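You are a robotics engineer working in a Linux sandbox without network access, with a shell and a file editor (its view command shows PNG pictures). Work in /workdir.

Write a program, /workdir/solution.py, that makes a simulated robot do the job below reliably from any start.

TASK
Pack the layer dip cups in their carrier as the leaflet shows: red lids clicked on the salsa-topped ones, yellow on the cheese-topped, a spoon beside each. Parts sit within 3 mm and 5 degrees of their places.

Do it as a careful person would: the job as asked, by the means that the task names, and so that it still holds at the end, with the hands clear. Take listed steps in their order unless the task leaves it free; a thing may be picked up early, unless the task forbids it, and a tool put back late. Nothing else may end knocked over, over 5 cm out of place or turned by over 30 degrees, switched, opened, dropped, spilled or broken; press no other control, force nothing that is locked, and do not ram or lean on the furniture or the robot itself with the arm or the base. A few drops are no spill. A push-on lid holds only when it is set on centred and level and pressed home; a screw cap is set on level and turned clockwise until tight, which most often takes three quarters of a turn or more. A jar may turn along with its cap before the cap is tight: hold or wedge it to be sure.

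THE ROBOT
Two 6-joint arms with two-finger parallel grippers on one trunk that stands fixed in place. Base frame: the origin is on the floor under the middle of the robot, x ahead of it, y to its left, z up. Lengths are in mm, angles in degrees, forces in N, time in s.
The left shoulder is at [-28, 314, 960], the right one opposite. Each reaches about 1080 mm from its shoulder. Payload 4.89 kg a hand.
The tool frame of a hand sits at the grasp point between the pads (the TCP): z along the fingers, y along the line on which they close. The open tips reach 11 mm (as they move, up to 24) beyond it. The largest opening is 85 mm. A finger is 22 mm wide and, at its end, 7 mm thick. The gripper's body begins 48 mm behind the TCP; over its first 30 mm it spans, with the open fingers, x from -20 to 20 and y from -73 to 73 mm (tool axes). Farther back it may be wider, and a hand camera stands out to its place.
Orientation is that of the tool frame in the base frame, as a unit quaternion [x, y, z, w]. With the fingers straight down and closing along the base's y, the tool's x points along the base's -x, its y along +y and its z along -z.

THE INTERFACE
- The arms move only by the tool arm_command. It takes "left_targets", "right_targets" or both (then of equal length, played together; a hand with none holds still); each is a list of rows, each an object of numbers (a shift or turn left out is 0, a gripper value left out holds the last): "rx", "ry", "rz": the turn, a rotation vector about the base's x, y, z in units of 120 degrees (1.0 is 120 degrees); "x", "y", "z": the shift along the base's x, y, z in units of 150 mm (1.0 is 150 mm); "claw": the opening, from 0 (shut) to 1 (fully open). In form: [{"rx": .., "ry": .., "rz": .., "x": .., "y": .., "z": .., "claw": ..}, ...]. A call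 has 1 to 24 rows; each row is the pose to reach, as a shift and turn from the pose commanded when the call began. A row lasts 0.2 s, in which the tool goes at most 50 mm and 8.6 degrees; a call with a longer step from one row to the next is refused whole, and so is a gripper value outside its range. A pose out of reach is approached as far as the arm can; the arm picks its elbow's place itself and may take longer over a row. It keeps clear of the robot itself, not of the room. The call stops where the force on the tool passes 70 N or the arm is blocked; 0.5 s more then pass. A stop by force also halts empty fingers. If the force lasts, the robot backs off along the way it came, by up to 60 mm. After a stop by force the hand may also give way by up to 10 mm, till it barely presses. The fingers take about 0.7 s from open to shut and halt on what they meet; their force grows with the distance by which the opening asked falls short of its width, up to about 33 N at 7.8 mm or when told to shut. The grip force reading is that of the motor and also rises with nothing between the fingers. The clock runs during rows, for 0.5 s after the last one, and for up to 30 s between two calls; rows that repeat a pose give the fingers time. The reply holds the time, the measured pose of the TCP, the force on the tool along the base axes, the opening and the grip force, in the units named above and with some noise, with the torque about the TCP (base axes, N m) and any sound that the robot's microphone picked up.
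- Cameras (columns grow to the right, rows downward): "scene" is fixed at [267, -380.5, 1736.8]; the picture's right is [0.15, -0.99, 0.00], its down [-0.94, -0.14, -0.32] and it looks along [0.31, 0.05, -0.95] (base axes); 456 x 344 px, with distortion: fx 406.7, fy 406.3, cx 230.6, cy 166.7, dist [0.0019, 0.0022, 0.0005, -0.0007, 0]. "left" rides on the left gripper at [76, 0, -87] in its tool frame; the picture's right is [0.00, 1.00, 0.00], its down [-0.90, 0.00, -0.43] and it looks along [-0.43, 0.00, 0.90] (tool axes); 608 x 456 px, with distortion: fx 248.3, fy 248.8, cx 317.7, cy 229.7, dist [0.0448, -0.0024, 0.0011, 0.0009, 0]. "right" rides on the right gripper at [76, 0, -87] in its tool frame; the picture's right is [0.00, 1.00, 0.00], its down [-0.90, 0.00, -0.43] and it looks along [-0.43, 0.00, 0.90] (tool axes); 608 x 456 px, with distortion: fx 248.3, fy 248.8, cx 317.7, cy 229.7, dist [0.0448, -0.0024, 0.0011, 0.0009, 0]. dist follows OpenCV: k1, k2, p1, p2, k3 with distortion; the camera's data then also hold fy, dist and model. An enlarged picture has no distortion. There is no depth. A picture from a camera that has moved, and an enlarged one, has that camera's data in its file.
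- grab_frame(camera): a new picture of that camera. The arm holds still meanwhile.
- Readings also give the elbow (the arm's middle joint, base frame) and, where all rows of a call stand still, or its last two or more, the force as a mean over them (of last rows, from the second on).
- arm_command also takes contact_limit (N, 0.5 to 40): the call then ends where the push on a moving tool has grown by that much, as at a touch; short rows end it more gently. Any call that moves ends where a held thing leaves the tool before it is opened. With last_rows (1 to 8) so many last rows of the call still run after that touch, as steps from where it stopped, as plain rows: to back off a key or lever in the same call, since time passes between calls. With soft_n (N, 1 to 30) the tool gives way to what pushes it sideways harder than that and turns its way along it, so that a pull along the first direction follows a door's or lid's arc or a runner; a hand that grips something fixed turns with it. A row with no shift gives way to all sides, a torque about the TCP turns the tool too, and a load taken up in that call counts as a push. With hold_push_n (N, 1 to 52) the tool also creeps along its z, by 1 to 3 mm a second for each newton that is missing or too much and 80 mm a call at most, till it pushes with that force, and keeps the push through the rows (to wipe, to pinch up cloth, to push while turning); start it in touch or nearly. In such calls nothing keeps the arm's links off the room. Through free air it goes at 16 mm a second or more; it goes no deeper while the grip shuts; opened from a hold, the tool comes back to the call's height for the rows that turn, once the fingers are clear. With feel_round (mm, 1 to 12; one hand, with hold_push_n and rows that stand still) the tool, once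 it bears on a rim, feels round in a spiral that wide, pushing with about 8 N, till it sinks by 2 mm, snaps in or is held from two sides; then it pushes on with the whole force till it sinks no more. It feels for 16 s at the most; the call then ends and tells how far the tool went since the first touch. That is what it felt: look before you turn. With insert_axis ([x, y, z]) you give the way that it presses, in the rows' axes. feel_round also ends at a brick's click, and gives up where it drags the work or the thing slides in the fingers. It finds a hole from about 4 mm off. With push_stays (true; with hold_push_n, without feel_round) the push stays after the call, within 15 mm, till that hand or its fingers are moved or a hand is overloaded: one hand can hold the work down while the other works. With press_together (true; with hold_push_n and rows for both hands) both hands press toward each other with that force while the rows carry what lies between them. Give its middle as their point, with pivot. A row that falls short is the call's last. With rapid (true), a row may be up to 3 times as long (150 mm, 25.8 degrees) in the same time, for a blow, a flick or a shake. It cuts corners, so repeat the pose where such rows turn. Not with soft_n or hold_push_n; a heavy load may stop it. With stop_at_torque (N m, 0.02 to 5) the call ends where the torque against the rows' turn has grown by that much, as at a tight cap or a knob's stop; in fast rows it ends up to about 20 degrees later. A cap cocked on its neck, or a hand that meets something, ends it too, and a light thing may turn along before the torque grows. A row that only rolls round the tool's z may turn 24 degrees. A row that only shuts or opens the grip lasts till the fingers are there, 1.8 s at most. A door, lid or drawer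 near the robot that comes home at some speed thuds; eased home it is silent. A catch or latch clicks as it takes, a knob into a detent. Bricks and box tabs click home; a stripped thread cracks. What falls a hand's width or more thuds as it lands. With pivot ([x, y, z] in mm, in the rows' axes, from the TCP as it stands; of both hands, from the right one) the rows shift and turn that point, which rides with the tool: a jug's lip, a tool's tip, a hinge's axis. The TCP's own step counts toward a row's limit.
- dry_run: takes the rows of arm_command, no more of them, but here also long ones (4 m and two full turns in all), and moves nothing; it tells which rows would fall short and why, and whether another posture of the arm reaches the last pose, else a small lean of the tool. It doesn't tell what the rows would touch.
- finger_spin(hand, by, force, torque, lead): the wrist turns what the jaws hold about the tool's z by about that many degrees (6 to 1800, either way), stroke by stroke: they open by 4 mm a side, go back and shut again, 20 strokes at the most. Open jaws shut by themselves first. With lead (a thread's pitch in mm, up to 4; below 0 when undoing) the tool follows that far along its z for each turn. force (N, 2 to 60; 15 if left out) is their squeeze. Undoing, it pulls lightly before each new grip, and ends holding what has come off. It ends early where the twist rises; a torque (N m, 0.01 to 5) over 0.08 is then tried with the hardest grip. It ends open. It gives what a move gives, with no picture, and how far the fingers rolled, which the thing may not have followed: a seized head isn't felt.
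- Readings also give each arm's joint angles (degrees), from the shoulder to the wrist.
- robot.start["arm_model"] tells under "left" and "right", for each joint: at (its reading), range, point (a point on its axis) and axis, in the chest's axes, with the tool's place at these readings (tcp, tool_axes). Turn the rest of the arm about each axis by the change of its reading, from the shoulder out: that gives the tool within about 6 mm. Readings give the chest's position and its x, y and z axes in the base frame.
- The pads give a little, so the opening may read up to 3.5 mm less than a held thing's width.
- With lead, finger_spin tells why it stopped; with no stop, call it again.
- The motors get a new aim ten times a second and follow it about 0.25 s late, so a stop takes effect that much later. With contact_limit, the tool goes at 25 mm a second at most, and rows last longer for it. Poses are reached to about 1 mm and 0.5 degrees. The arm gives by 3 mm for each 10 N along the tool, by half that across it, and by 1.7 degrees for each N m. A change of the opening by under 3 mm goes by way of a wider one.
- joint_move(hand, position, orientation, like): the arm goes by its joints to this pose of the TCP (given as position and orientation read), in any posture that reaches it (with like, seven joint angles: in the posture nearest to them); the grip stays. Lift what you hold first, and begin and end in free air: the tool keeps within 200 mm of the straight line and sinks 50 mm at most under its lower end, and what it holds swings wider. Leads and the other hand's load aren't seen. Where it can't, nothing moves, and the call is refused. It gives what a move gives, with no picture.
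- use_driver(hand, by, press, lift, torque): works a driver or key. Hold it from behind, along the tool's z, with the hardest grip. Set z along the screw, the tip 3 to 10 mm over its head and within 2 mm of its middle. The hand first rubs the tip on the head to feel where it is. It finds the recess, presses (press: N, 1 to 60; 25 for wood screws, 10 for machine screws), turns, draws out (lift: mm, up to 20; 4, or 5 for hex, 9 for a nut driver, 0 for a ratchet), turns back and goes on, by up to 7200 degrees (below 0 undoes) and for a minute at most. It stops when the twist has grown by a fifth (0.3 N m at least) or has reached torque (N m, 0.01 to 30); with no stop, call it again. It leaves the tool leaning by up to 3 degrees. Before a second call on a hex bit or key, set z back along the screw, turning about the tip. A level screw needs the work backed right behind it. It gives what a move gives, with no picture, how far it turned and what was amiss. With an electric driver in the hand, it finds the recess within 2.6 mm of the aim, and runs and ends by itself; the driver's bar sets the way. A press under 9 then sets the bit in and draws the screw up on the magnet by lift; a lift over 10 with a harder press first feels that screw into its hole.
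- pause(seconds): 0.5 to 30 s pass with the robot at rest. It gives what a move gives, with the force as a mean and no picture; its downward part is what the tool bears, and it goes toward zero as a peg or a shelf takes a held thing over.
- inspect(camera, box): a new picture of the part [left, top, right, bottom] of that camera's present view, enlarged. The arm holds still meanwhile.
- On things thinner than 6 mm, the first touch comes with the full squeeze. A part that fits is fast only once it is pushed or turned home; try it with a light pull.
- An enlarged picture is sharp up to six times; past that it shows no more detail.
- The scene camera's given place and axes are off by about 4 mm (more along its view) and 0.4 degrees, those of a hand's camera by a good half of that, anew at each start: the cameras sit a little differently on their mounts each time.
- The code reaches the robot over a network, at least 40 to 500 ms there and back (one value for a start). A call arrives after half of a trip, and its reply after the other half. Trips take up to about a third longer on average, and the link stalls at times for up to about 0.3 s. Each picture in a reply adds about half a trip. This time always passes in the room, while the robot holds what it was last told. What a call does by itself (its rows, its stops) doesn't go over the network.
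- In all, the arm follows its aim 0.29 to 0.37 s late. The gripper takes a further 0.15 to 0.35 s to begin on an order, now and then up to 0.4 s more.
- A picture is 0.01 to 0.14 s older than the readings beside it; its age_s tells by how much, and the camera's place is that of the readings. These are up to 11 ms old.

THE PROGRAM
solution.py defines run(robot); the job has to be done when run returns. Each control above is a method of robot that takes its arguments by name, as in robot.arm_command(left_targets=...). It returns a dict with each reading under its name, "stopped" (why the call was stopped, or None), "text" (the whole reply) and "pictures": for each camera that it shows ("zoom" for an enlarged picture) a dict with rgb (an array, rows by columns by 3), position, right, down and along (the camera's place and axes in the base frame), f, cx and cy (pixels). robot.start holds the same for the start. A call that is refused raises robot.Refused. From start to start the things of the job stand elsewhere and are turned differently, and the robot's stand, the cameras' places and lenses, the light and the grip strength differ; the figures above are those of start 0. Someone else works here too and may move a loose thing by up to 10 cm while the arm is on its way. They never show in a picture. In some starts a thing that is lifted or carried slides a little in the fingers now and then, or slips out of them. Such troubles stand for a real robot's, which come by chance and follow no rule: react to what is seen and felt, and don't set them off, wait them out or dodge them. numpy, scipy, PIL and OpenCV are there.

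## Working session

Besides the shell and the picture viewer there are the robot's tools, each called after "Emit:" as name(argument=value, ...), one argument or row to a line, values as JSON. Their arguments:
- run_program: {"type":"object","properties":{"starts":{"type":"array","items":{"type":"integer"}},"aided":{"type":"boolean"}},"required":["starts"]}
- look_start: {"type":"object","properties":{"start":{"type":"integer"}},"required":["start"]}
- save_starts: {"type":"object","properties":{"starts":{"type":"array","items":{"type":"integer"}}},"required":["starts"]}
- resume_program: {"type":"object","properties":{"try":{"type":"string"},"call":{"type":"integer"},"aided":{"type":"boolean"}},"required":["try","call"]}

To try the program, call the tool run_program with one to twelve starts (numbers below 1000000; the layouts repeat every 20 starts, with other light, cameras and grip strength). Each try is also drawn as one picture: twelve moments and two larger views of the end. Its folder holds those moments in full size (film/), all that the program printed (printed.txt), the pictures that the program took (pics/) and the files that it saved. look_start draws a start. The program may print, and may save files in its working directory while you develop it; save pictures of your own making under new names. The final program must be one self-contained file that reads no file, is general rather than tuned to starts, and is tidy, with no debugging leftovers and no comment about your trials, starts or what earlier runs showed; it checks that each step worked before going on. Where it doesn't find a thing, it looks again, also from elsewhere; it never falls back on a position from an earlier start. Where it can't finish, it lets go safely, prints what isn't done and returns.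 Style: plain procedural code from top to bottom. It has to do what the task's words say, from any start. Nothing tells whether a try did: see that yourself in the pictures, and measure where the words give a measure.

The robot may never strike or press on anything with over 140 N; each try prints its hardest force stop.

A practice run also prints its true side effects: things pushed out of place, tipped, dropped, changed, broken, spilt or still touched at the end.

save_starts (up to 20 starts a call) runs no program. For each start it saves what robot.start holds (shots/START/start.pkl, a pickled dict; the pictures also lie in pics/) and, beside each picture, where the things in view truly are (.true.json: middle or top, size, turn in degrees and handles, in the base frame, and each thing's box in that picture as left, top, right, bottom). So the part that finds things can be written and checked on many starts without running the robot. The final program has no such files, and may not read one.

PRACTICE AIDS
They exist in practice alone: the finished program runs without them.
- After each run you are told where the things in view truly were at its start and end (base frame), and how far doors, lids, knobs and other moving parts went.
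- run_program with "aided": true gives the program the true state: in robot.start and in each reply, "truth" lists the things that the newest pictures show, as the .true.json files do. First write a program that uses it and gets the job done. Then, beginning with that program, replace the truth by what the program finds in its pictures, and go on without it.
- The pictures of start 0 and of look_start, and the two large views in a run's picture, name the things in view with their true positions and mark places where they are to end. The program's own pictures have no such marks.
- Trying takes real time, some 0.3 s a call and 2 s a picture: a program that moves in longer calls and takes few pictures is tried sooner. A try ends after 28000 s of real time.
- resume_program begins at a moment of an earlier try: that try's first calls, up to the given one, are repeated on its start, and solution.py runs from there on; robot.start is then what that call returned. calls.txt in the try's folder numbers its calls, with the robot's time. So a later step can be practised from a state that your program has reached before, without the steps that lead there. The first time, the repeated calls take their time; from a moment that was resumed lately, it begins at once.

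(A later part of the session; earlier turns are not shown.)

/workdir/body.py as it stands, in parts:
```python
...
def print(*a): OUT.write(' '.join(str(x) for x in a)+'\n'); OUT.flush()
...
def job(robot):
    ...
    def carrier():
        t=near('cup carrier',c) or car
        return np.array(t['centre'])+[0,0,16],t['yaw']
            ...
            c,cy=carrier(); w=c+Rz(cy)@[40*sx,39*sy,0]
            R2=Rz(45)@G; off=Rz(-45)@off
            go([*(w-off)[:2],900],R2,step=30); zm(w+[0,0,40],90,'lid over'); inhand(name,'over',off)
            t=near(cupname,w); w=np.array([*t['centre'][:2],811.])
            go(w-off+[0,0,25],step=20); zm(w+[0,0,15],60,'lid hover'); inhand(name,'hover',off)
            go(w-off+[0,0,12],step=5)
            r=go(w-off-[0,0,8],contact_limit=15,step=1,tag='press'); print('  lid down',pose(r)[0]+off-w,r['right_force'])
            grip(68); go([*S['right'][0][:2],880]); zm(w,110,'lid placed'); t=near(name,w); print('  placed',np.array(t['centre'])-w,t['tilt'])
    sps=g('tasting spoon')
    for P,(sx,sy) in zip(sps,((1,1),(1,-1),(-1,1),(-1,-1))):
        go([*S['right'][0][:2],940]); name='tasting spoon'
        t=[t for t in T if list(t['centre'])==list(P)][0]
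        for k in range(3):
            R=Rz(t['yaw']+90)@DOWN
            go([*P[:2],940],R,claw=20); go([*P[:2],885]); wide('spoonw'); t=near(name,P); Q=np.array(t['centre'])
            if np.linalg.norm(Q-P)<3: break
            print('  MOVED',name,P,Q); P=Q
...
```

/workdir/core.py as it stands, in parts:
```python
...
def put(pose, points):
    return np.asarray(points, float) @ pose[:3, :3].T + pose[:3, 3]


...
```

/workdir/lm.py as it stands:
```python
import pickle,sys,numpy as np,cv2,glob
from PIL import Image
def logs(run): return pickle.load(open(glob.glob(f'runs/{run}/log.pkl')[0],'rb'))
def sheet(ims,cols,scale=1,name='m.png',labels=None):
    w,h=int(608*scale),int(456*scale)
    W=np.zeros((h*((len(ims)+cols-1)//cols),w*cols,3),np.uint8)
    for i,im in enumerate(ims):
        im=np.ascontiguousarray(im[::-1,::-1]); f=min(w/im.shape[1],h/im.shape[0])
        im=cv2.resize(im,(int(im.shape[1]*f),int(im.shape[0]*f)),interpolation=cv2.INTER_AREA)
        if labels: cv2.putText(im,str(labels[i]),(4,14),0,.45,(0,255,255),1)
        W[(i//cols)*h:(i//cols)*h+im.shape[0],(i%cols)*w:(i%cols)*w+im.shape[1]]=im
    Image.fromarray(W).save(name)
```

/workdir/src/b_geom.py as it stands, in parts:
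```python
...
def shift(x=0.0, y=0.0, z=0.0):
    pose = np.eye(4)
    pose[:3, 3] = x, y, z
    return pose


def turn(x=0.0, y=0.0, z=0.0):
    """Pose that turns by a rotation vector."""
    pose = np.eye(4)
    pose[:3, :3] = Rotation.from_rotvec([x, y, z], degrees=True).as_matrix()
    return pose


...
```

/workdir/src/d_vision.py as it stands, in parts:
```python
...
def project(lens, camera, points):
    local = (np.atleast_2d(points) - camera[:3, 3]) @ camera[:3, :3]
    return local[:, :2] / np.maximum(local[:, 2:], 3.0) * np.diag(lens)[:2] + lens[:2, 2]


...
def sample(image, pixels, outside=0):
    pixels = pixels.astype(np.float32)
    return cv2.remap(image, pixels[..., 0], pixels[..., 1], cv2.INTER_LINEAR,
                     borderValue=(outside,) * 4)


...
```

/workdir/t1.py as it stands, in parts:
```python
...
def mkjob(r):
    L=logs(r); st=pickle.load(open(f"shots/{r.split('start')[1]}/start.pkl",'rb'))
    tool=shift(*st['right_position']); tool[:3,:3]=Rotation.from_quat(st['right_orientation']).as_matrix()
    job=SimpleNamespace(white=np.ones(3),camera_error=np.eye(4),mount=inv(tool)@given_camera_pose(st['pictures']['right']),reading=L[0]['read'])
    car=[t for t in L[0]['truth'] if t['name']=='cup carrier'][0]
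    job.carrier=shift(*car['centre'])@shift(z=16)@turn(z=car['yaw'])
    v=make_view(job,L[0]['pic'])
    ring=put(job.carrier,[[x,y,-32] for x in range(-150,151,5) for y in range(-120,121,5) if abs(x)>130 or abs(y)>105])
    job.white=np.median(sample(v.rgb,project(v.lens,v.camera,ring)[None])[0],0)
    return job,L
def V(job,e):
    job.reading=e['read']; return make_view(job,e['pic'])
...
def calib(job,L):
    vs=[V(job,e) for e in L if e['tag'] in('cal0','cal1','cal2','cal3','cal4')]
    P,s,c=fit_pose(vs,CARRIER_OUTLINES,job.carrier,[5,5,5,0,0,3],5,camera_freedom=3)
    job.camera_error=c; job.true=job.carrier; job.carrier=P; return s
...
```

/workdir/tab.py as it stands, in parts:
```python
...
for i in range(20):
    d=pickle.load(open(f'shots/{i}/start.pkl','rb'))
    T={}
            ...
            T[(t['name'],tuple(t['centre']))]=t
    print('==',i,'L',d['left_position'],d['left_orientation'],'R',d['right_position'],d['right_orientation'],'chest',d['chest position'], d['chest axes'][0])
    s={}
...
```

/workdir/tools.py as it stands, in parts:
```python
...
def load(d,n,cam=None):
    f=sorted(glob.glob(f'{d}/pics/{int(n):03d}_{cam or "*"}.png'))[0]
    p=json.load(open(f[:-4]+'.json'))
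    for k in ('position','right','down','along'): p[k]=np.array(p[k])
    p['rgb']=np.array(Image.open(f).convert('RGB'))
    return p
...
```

View /workdir/m.png

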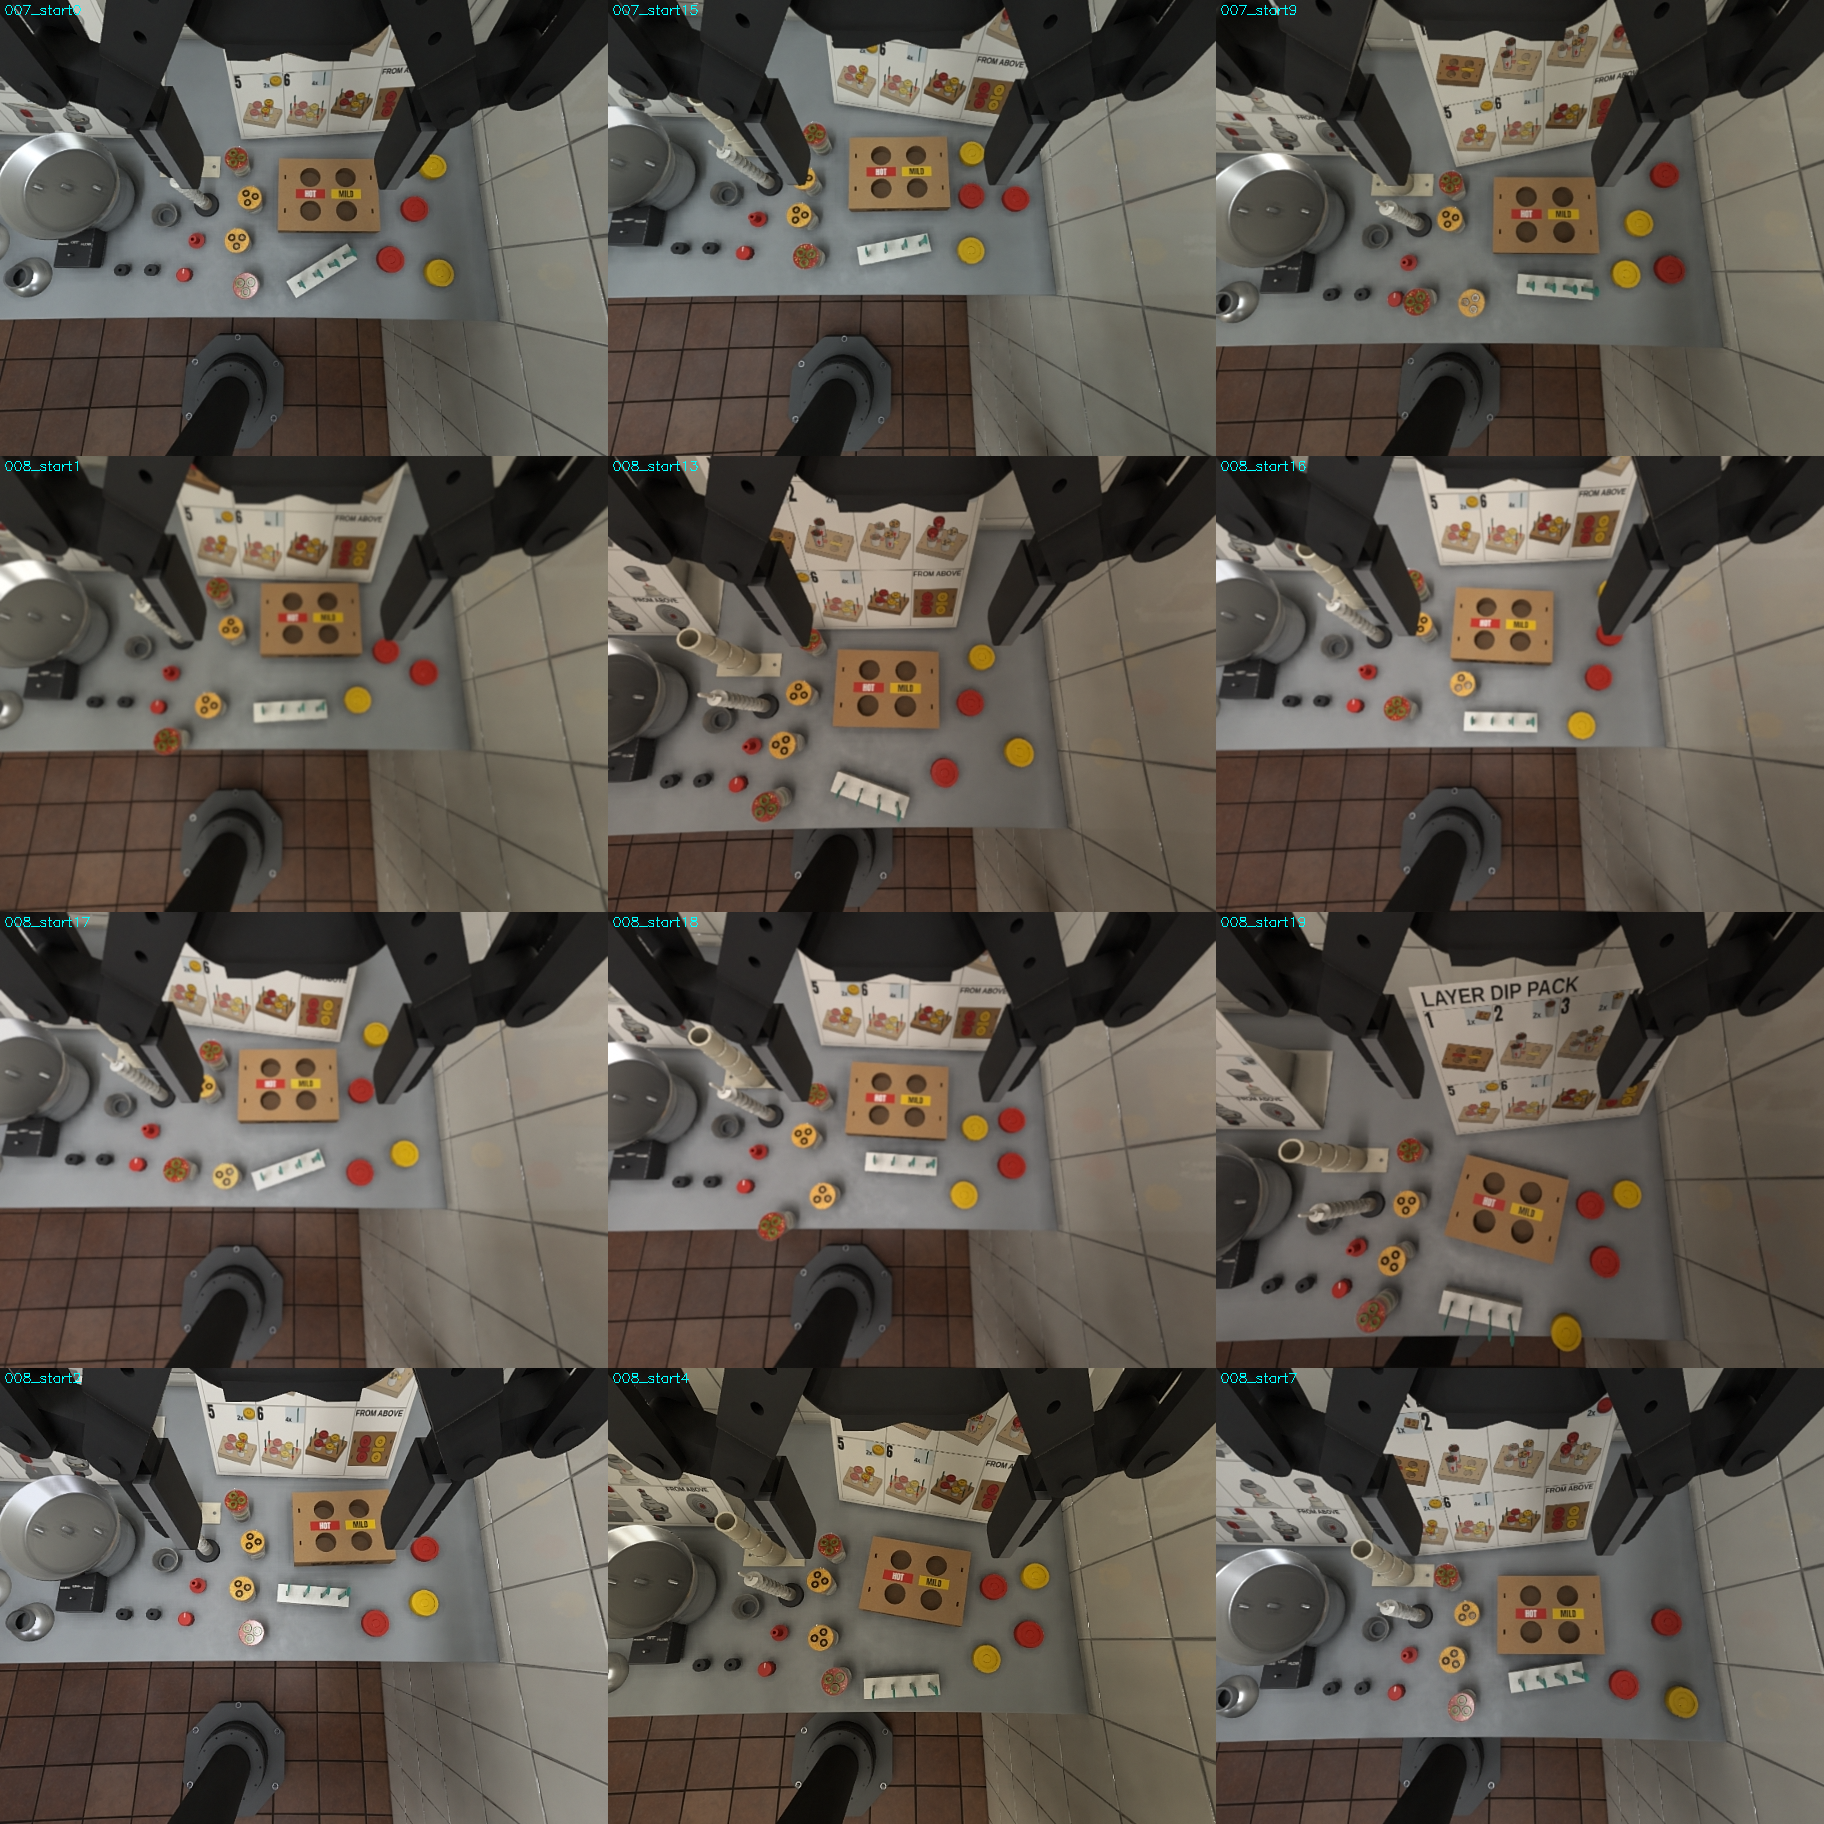

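```bash
cd /workdir && python -c "
from lm import *
L=logs('008_start7')
tags=['cupw','cup','cup grip','cup lifted','cup over','cup placed']
es=[e for e in L if e['tag'] in tags]
es=es[:6]+es[-6:]
sheet([e['pic']['rgb'] for e in es],3,1,labels=[e['tag'] for e in es])
"
```

```text
(no output)
```

View /workdir/m.png

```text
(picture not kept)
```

```bash
cd /workdir && python -c "
from lm import *
L=logs('008_start1')
tags=['lidw','lid','lid grip','lid over','lid hover','lid placed']
es=[e for e in L if e['tag'] in tags][-6:]
tags=['spoonw','spoon','spoon between','spoon lifted','spoon hover','spoon placed']
es+=[e for e in L if e['tag'] in tags][6:12]
sheet([e['pic']['rgb'] for e in es],3,1,labels=[e['tag'] for e in es])
"
```

```text
(no output)
```

View /workdir/m.png

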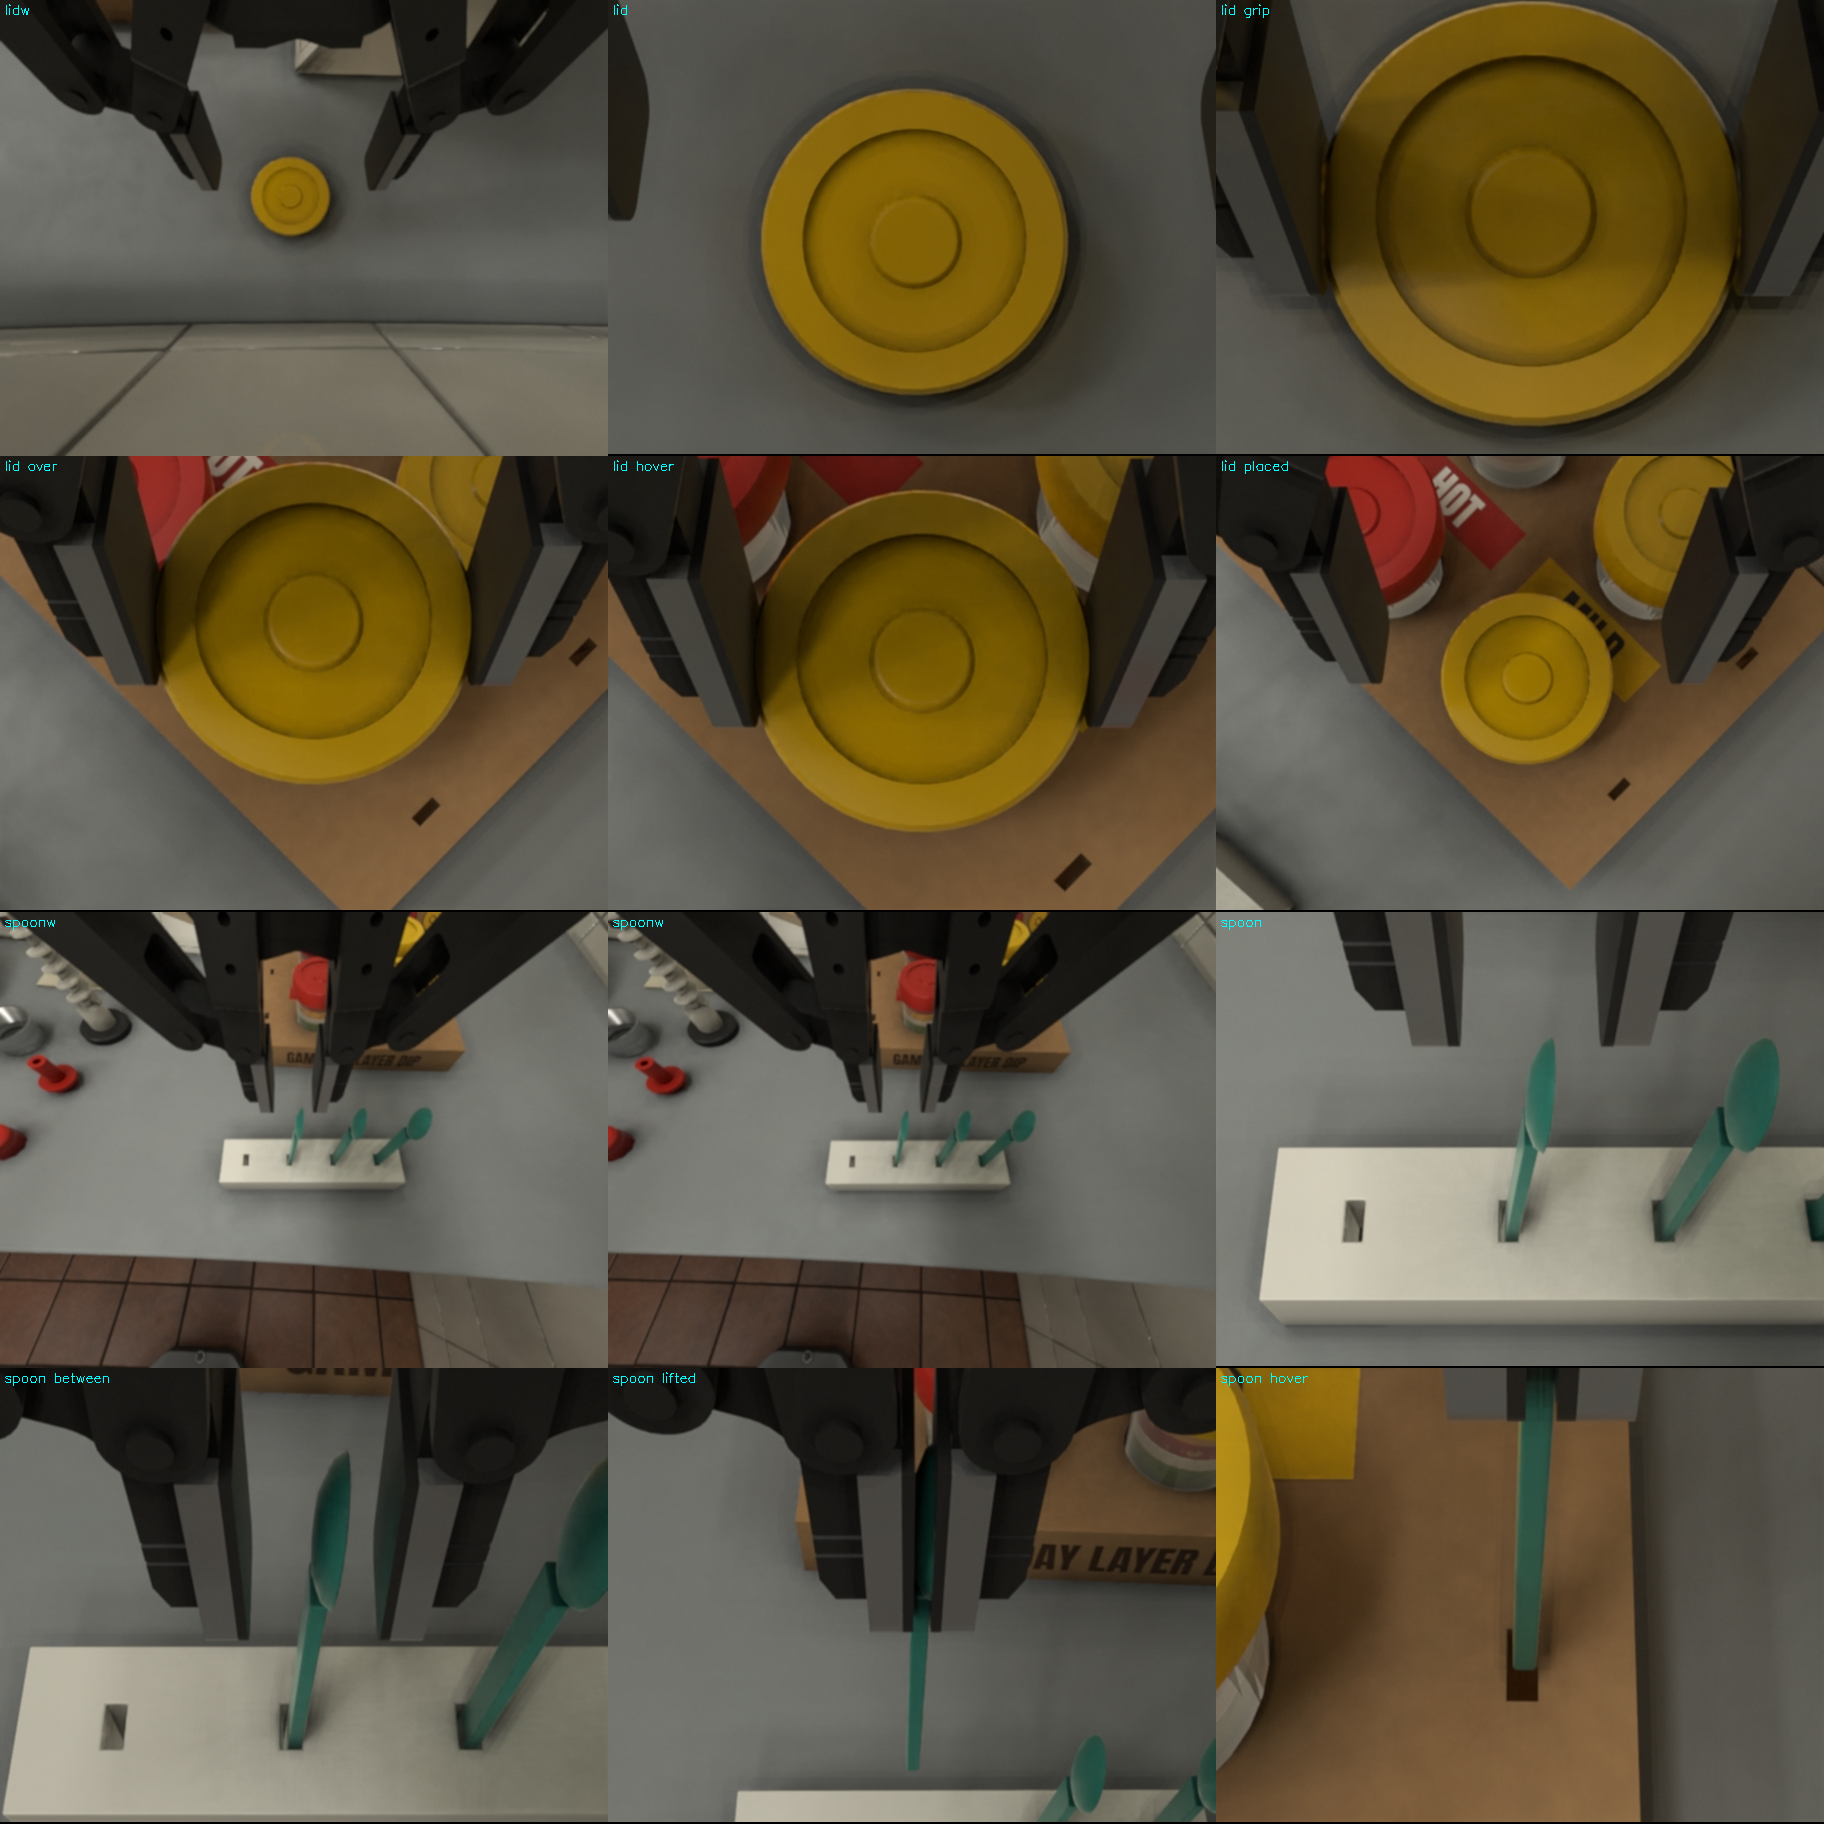

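```bash
cd /workdir && python - <<'EOF'
from t1 import *
import collections
acc=collections.defaultdict(list)
for r in runs:
    job,L=mkjob(r); calib(job,L)
    for e in L:
        if e['tag'] not in('survey','cal0w','cal1w','cal2w','spoonw','lidw'): continue
        v=V(job,e); hsv=cv2.cvtColor(v.rgb,cv2.COLOR_RGB2HSV)
        sp=[t for t in e['truth'] if t['name']=='tasting spoon' and abs(t['centre'][2]-793)<2 and norm(np.array(t['centre'][:2])-job.carrier[:2,3])>130]
        for t in sp[:1]:
            P=shift(*t['centre'][:2],764)@turn(z=t['yaw'])
            for nm,pts in (('rack',[[-12,13,0],[-12,-13,0],[-14,0,0]]),('counter',[[0,50,-24],[0,-50,-24]])):
                px=project(v.lens,v.camera,put(P,pts))[None]
                if sample(v.hand,px,1).max()==0: acc[nm,e['tag']].append(np.median(sample(hsv,px)[0],0))
for k in sorted(acc): print(k,len(acc[k]),*np.percentile(acc[k],[0,10,50,90,100],axis=0).T)
st=pickle.load(open('shots/3/start.pkl','rb')); print(st['arm_model']['right']); print([k for k in st])
for i in range(20):
    st=pickle.load(open(f'shots/{i}/start.pkl','rb')); print(st['chest position'],st['right_position'],st['left_position'],np.round(st['chest axes'][0],3))
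EOF
```

```text
('counter', 'cal0w') 13 [191.32 202.69 211.63 221.87 246.39] [0.01 0.02 0.03 0.04 0.06] [1.05 1.07 1.13 1.33 1.42]
('counter', 'cal1w') 3 [212.06 214.4  223.73 224.99 225.3 ] [0.02 0.03 0.03 0.04 0.04] [0.86 0.88 0.96 1.04 1.06]
('counter', 'cal2w') 8 [122.84 153.1  189.61 210.79 212.95] [0.03 0.03 0.14 0.19 0.25] [0.74 0.78 0.98 1.2  1.22]
('counter', 'lidw') 1 [178.57 178.57 178.57 178.57 178.57] [0.02 0.02 0.02 0.02 0.02] [1.08 1.08 1.08 1.08 1.08]
('counter', 'spoonw') 70 [ 70.28 172.3  194.15 212.56 244.03] [0.01 0.02 0.06 0.2  0.27] [0.63 0.88 1.04 1.15 1.2 ]
('counter', 'survey') 13 [118.8  161.82 216.99 231.54 240.66] [0.01 0.02 0.03 0.04 0.05] [0.99 1.06 1.21 1.26 1.29]
('rack', 'cal0w') 13 [ 21.85  26.95  40.32 132.83 199.92] [0.01 0.02 0.04 0.06 0.2 ] [0.86 1.71 1.87 2.03 2.12]
('rack', 'cal1w') 6 [ 25.19  30.56  43.2  157.8  157.86] [0.05 0.05 0.06 0.25 0.33] [0.64 0.72 1.46 1.76 1.87]
('rack', 'cal2w') 8 [ 29.29  29.73  42.46 158.16 160.01] [0.01 0.02 0.04 0.15 0.39] [0.58 1.3  1.77 1.94 1.96]
('rack', 'spoonw') 70 [28.91 33.71 39.1  45.67 67.  ] [0.01 0.04 0.06 0.07 0.09] [1.21 1.56 1.67 1.83 1.94]
('rack', 'survey') 13 [ 19.12  27.25  40.31  69.76 201.98] [0.01 0.03 0.04 0.05 0.06] [1.69 1.74 1.89 1.98 2.01]
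{'at': [-23.07, -26.73, 0.0, 128.96, 102.22, 90.0, -23.06], 'range': [[-170.0, 170.0], [-95.0, 112.0], [0.0, 0.0], [2.0, 164.0], [-66.0, 273.0], [-170.0, 170.0], [-175.0, 175.0]], 'point': [[60.0, -420.0, 0.0], [114.1, -293.0, 0.0], [114.1, -293.0, 0.0], [-113.1, -338.7, 379.6], [239.3, -488.8, 296.5], [289.1, -371.9, 296.5], [381.1, -411.1, 196.5]], 'axis': [[0.0, 0.0, 1.0], [0.3918, 0.9201, 0.0], [0.0, 0.0, 0.0], [0.3918, 0.9201, 0.0], [-0.3918, -0.9201, 0.0], [-0.9201, 0.3918, 0.0001], [-0.0001, 0.0, -1.0]], 'slides': [False, False, False, False, False, False, False], 'tcp': [381.1, -411.1, 54.5], 'tool_axes': [[-1.0, 0.0, 0.0001], [0.0, 1.0, 0.0], [-0.0001, 0.0, -1.0]]}
['stopped', 'text', 'time', 'left_position', 'left_orientation', 'left_force', 'left_wrist_torque', 'left_finger_gap', 'left_grip_force', 'left_joint angles', 'left_elbow', 'right_position', 'right_orientation', 'right_force', 'right_wrist_torque', 'right_finger_gap', 'right_grip_force', 'right_joint angles', 'right_elbow', 'chest position', 'chest axes', 'pictures', 'arm_model']
[0.2, 0.0, 959.9] [384.4, -568.2, 1056.4] [465.5, -90.3, 1024.3] [ 1. -0.  0.]
[0.1, 0.1, 960.0] [466.3, -459.0, 1044.5] [559.9, -28.3, 1035.7] [1. 0. 0.]
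[-0.0, -0.0, 960.0] [404.2, -487.7, 999.5] [560.2, -14.3, 1007.6] [1. 0. 0.]
[0.0, 0.0, 960.1] [381.3, -410.9, 1014.6] [555.3, -77.2, 1045.9] [1. 0. 0.]
[0.1, -0.1, 960.1] [474.8, -521.2, 1010.5] [554.2, -83.0, 1009.2] [1. 0. 0.]
[0.1, 0.0, 960.0] [353.8, -434.9, 1058.6] [473.4, -28.7, 1009.3] [1. 0. 0.]
[-0.0, 0.1, 959.9] [317.5, -462.4, 1070.7] [466.4, -85.9, 1031.6] [ 1. -0.  0.]
[-0.1, 0.1, 960.0] [344.0, -496.5, 1049.9] [560.0, -26.2, 1095.6] [ 1. -0.  0.]
[-0.1, 0.0, 960.0] [373.2, -512.9, 1028.4] [556.8, -65.8, 1038.9] [ 1. -0.  0.]
[-0.1, -0.0, 960.1] [450.3, -485.2, 1058.8] [559.1, -37.2, 998.0] [ 1. -0.  0.]
[0.1, -0.0, 959.8] [354.4, -434.3, 1080.7] [473.2, -33.4, 998.5] [1. 0. 0.]
[-0.2, -0.0, 959.9] [441.4, -425.9, 998.9] [559.8, 26.8, 1066.9] [1. 0. 0.]
[0.1, -0.2, 960.0] [380.8, -411.4, 998.1] [556.0, -69.7, 1019.0] [1. 0. 0.]
[-0.1, 0.1, 960.0] [356.2, -432.8, 993.6] [560.3, -19.1, 1026.9] [1. 0. 0.]
[0.0, 0.0, 960.0] [470.1, -521.9, 998.2] [557.2, -61.1, 1046.5] [1. 0. 0.]
[0.2, 0.1, 960.0] [406.4, -385.9, 1086.5] [560.2, -13.5, 1006.7] [1. 0. 0.]
[0.1, -0.0, 960.1] [396.4, -396.2, 1082.0] [559.1, -38.5, 1034.6] [1. 0. 0.]
[0.0, -0.1, 960.0] [368.8, -422.0, 1005.8] [558.6, 47.5, 1040.4] [1. 0. 0.]
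[-0.1, -0.0, 959.9] [403.4, -389.2, 989.9] [632.3, 24.3, 992.7] [1. 0. 0.]
[-0.2, -0.1, 960.0] [327.5, -455.5, 987.0] [468.2, -76.1, 1001.1] [ 1. -0.  0.]
```

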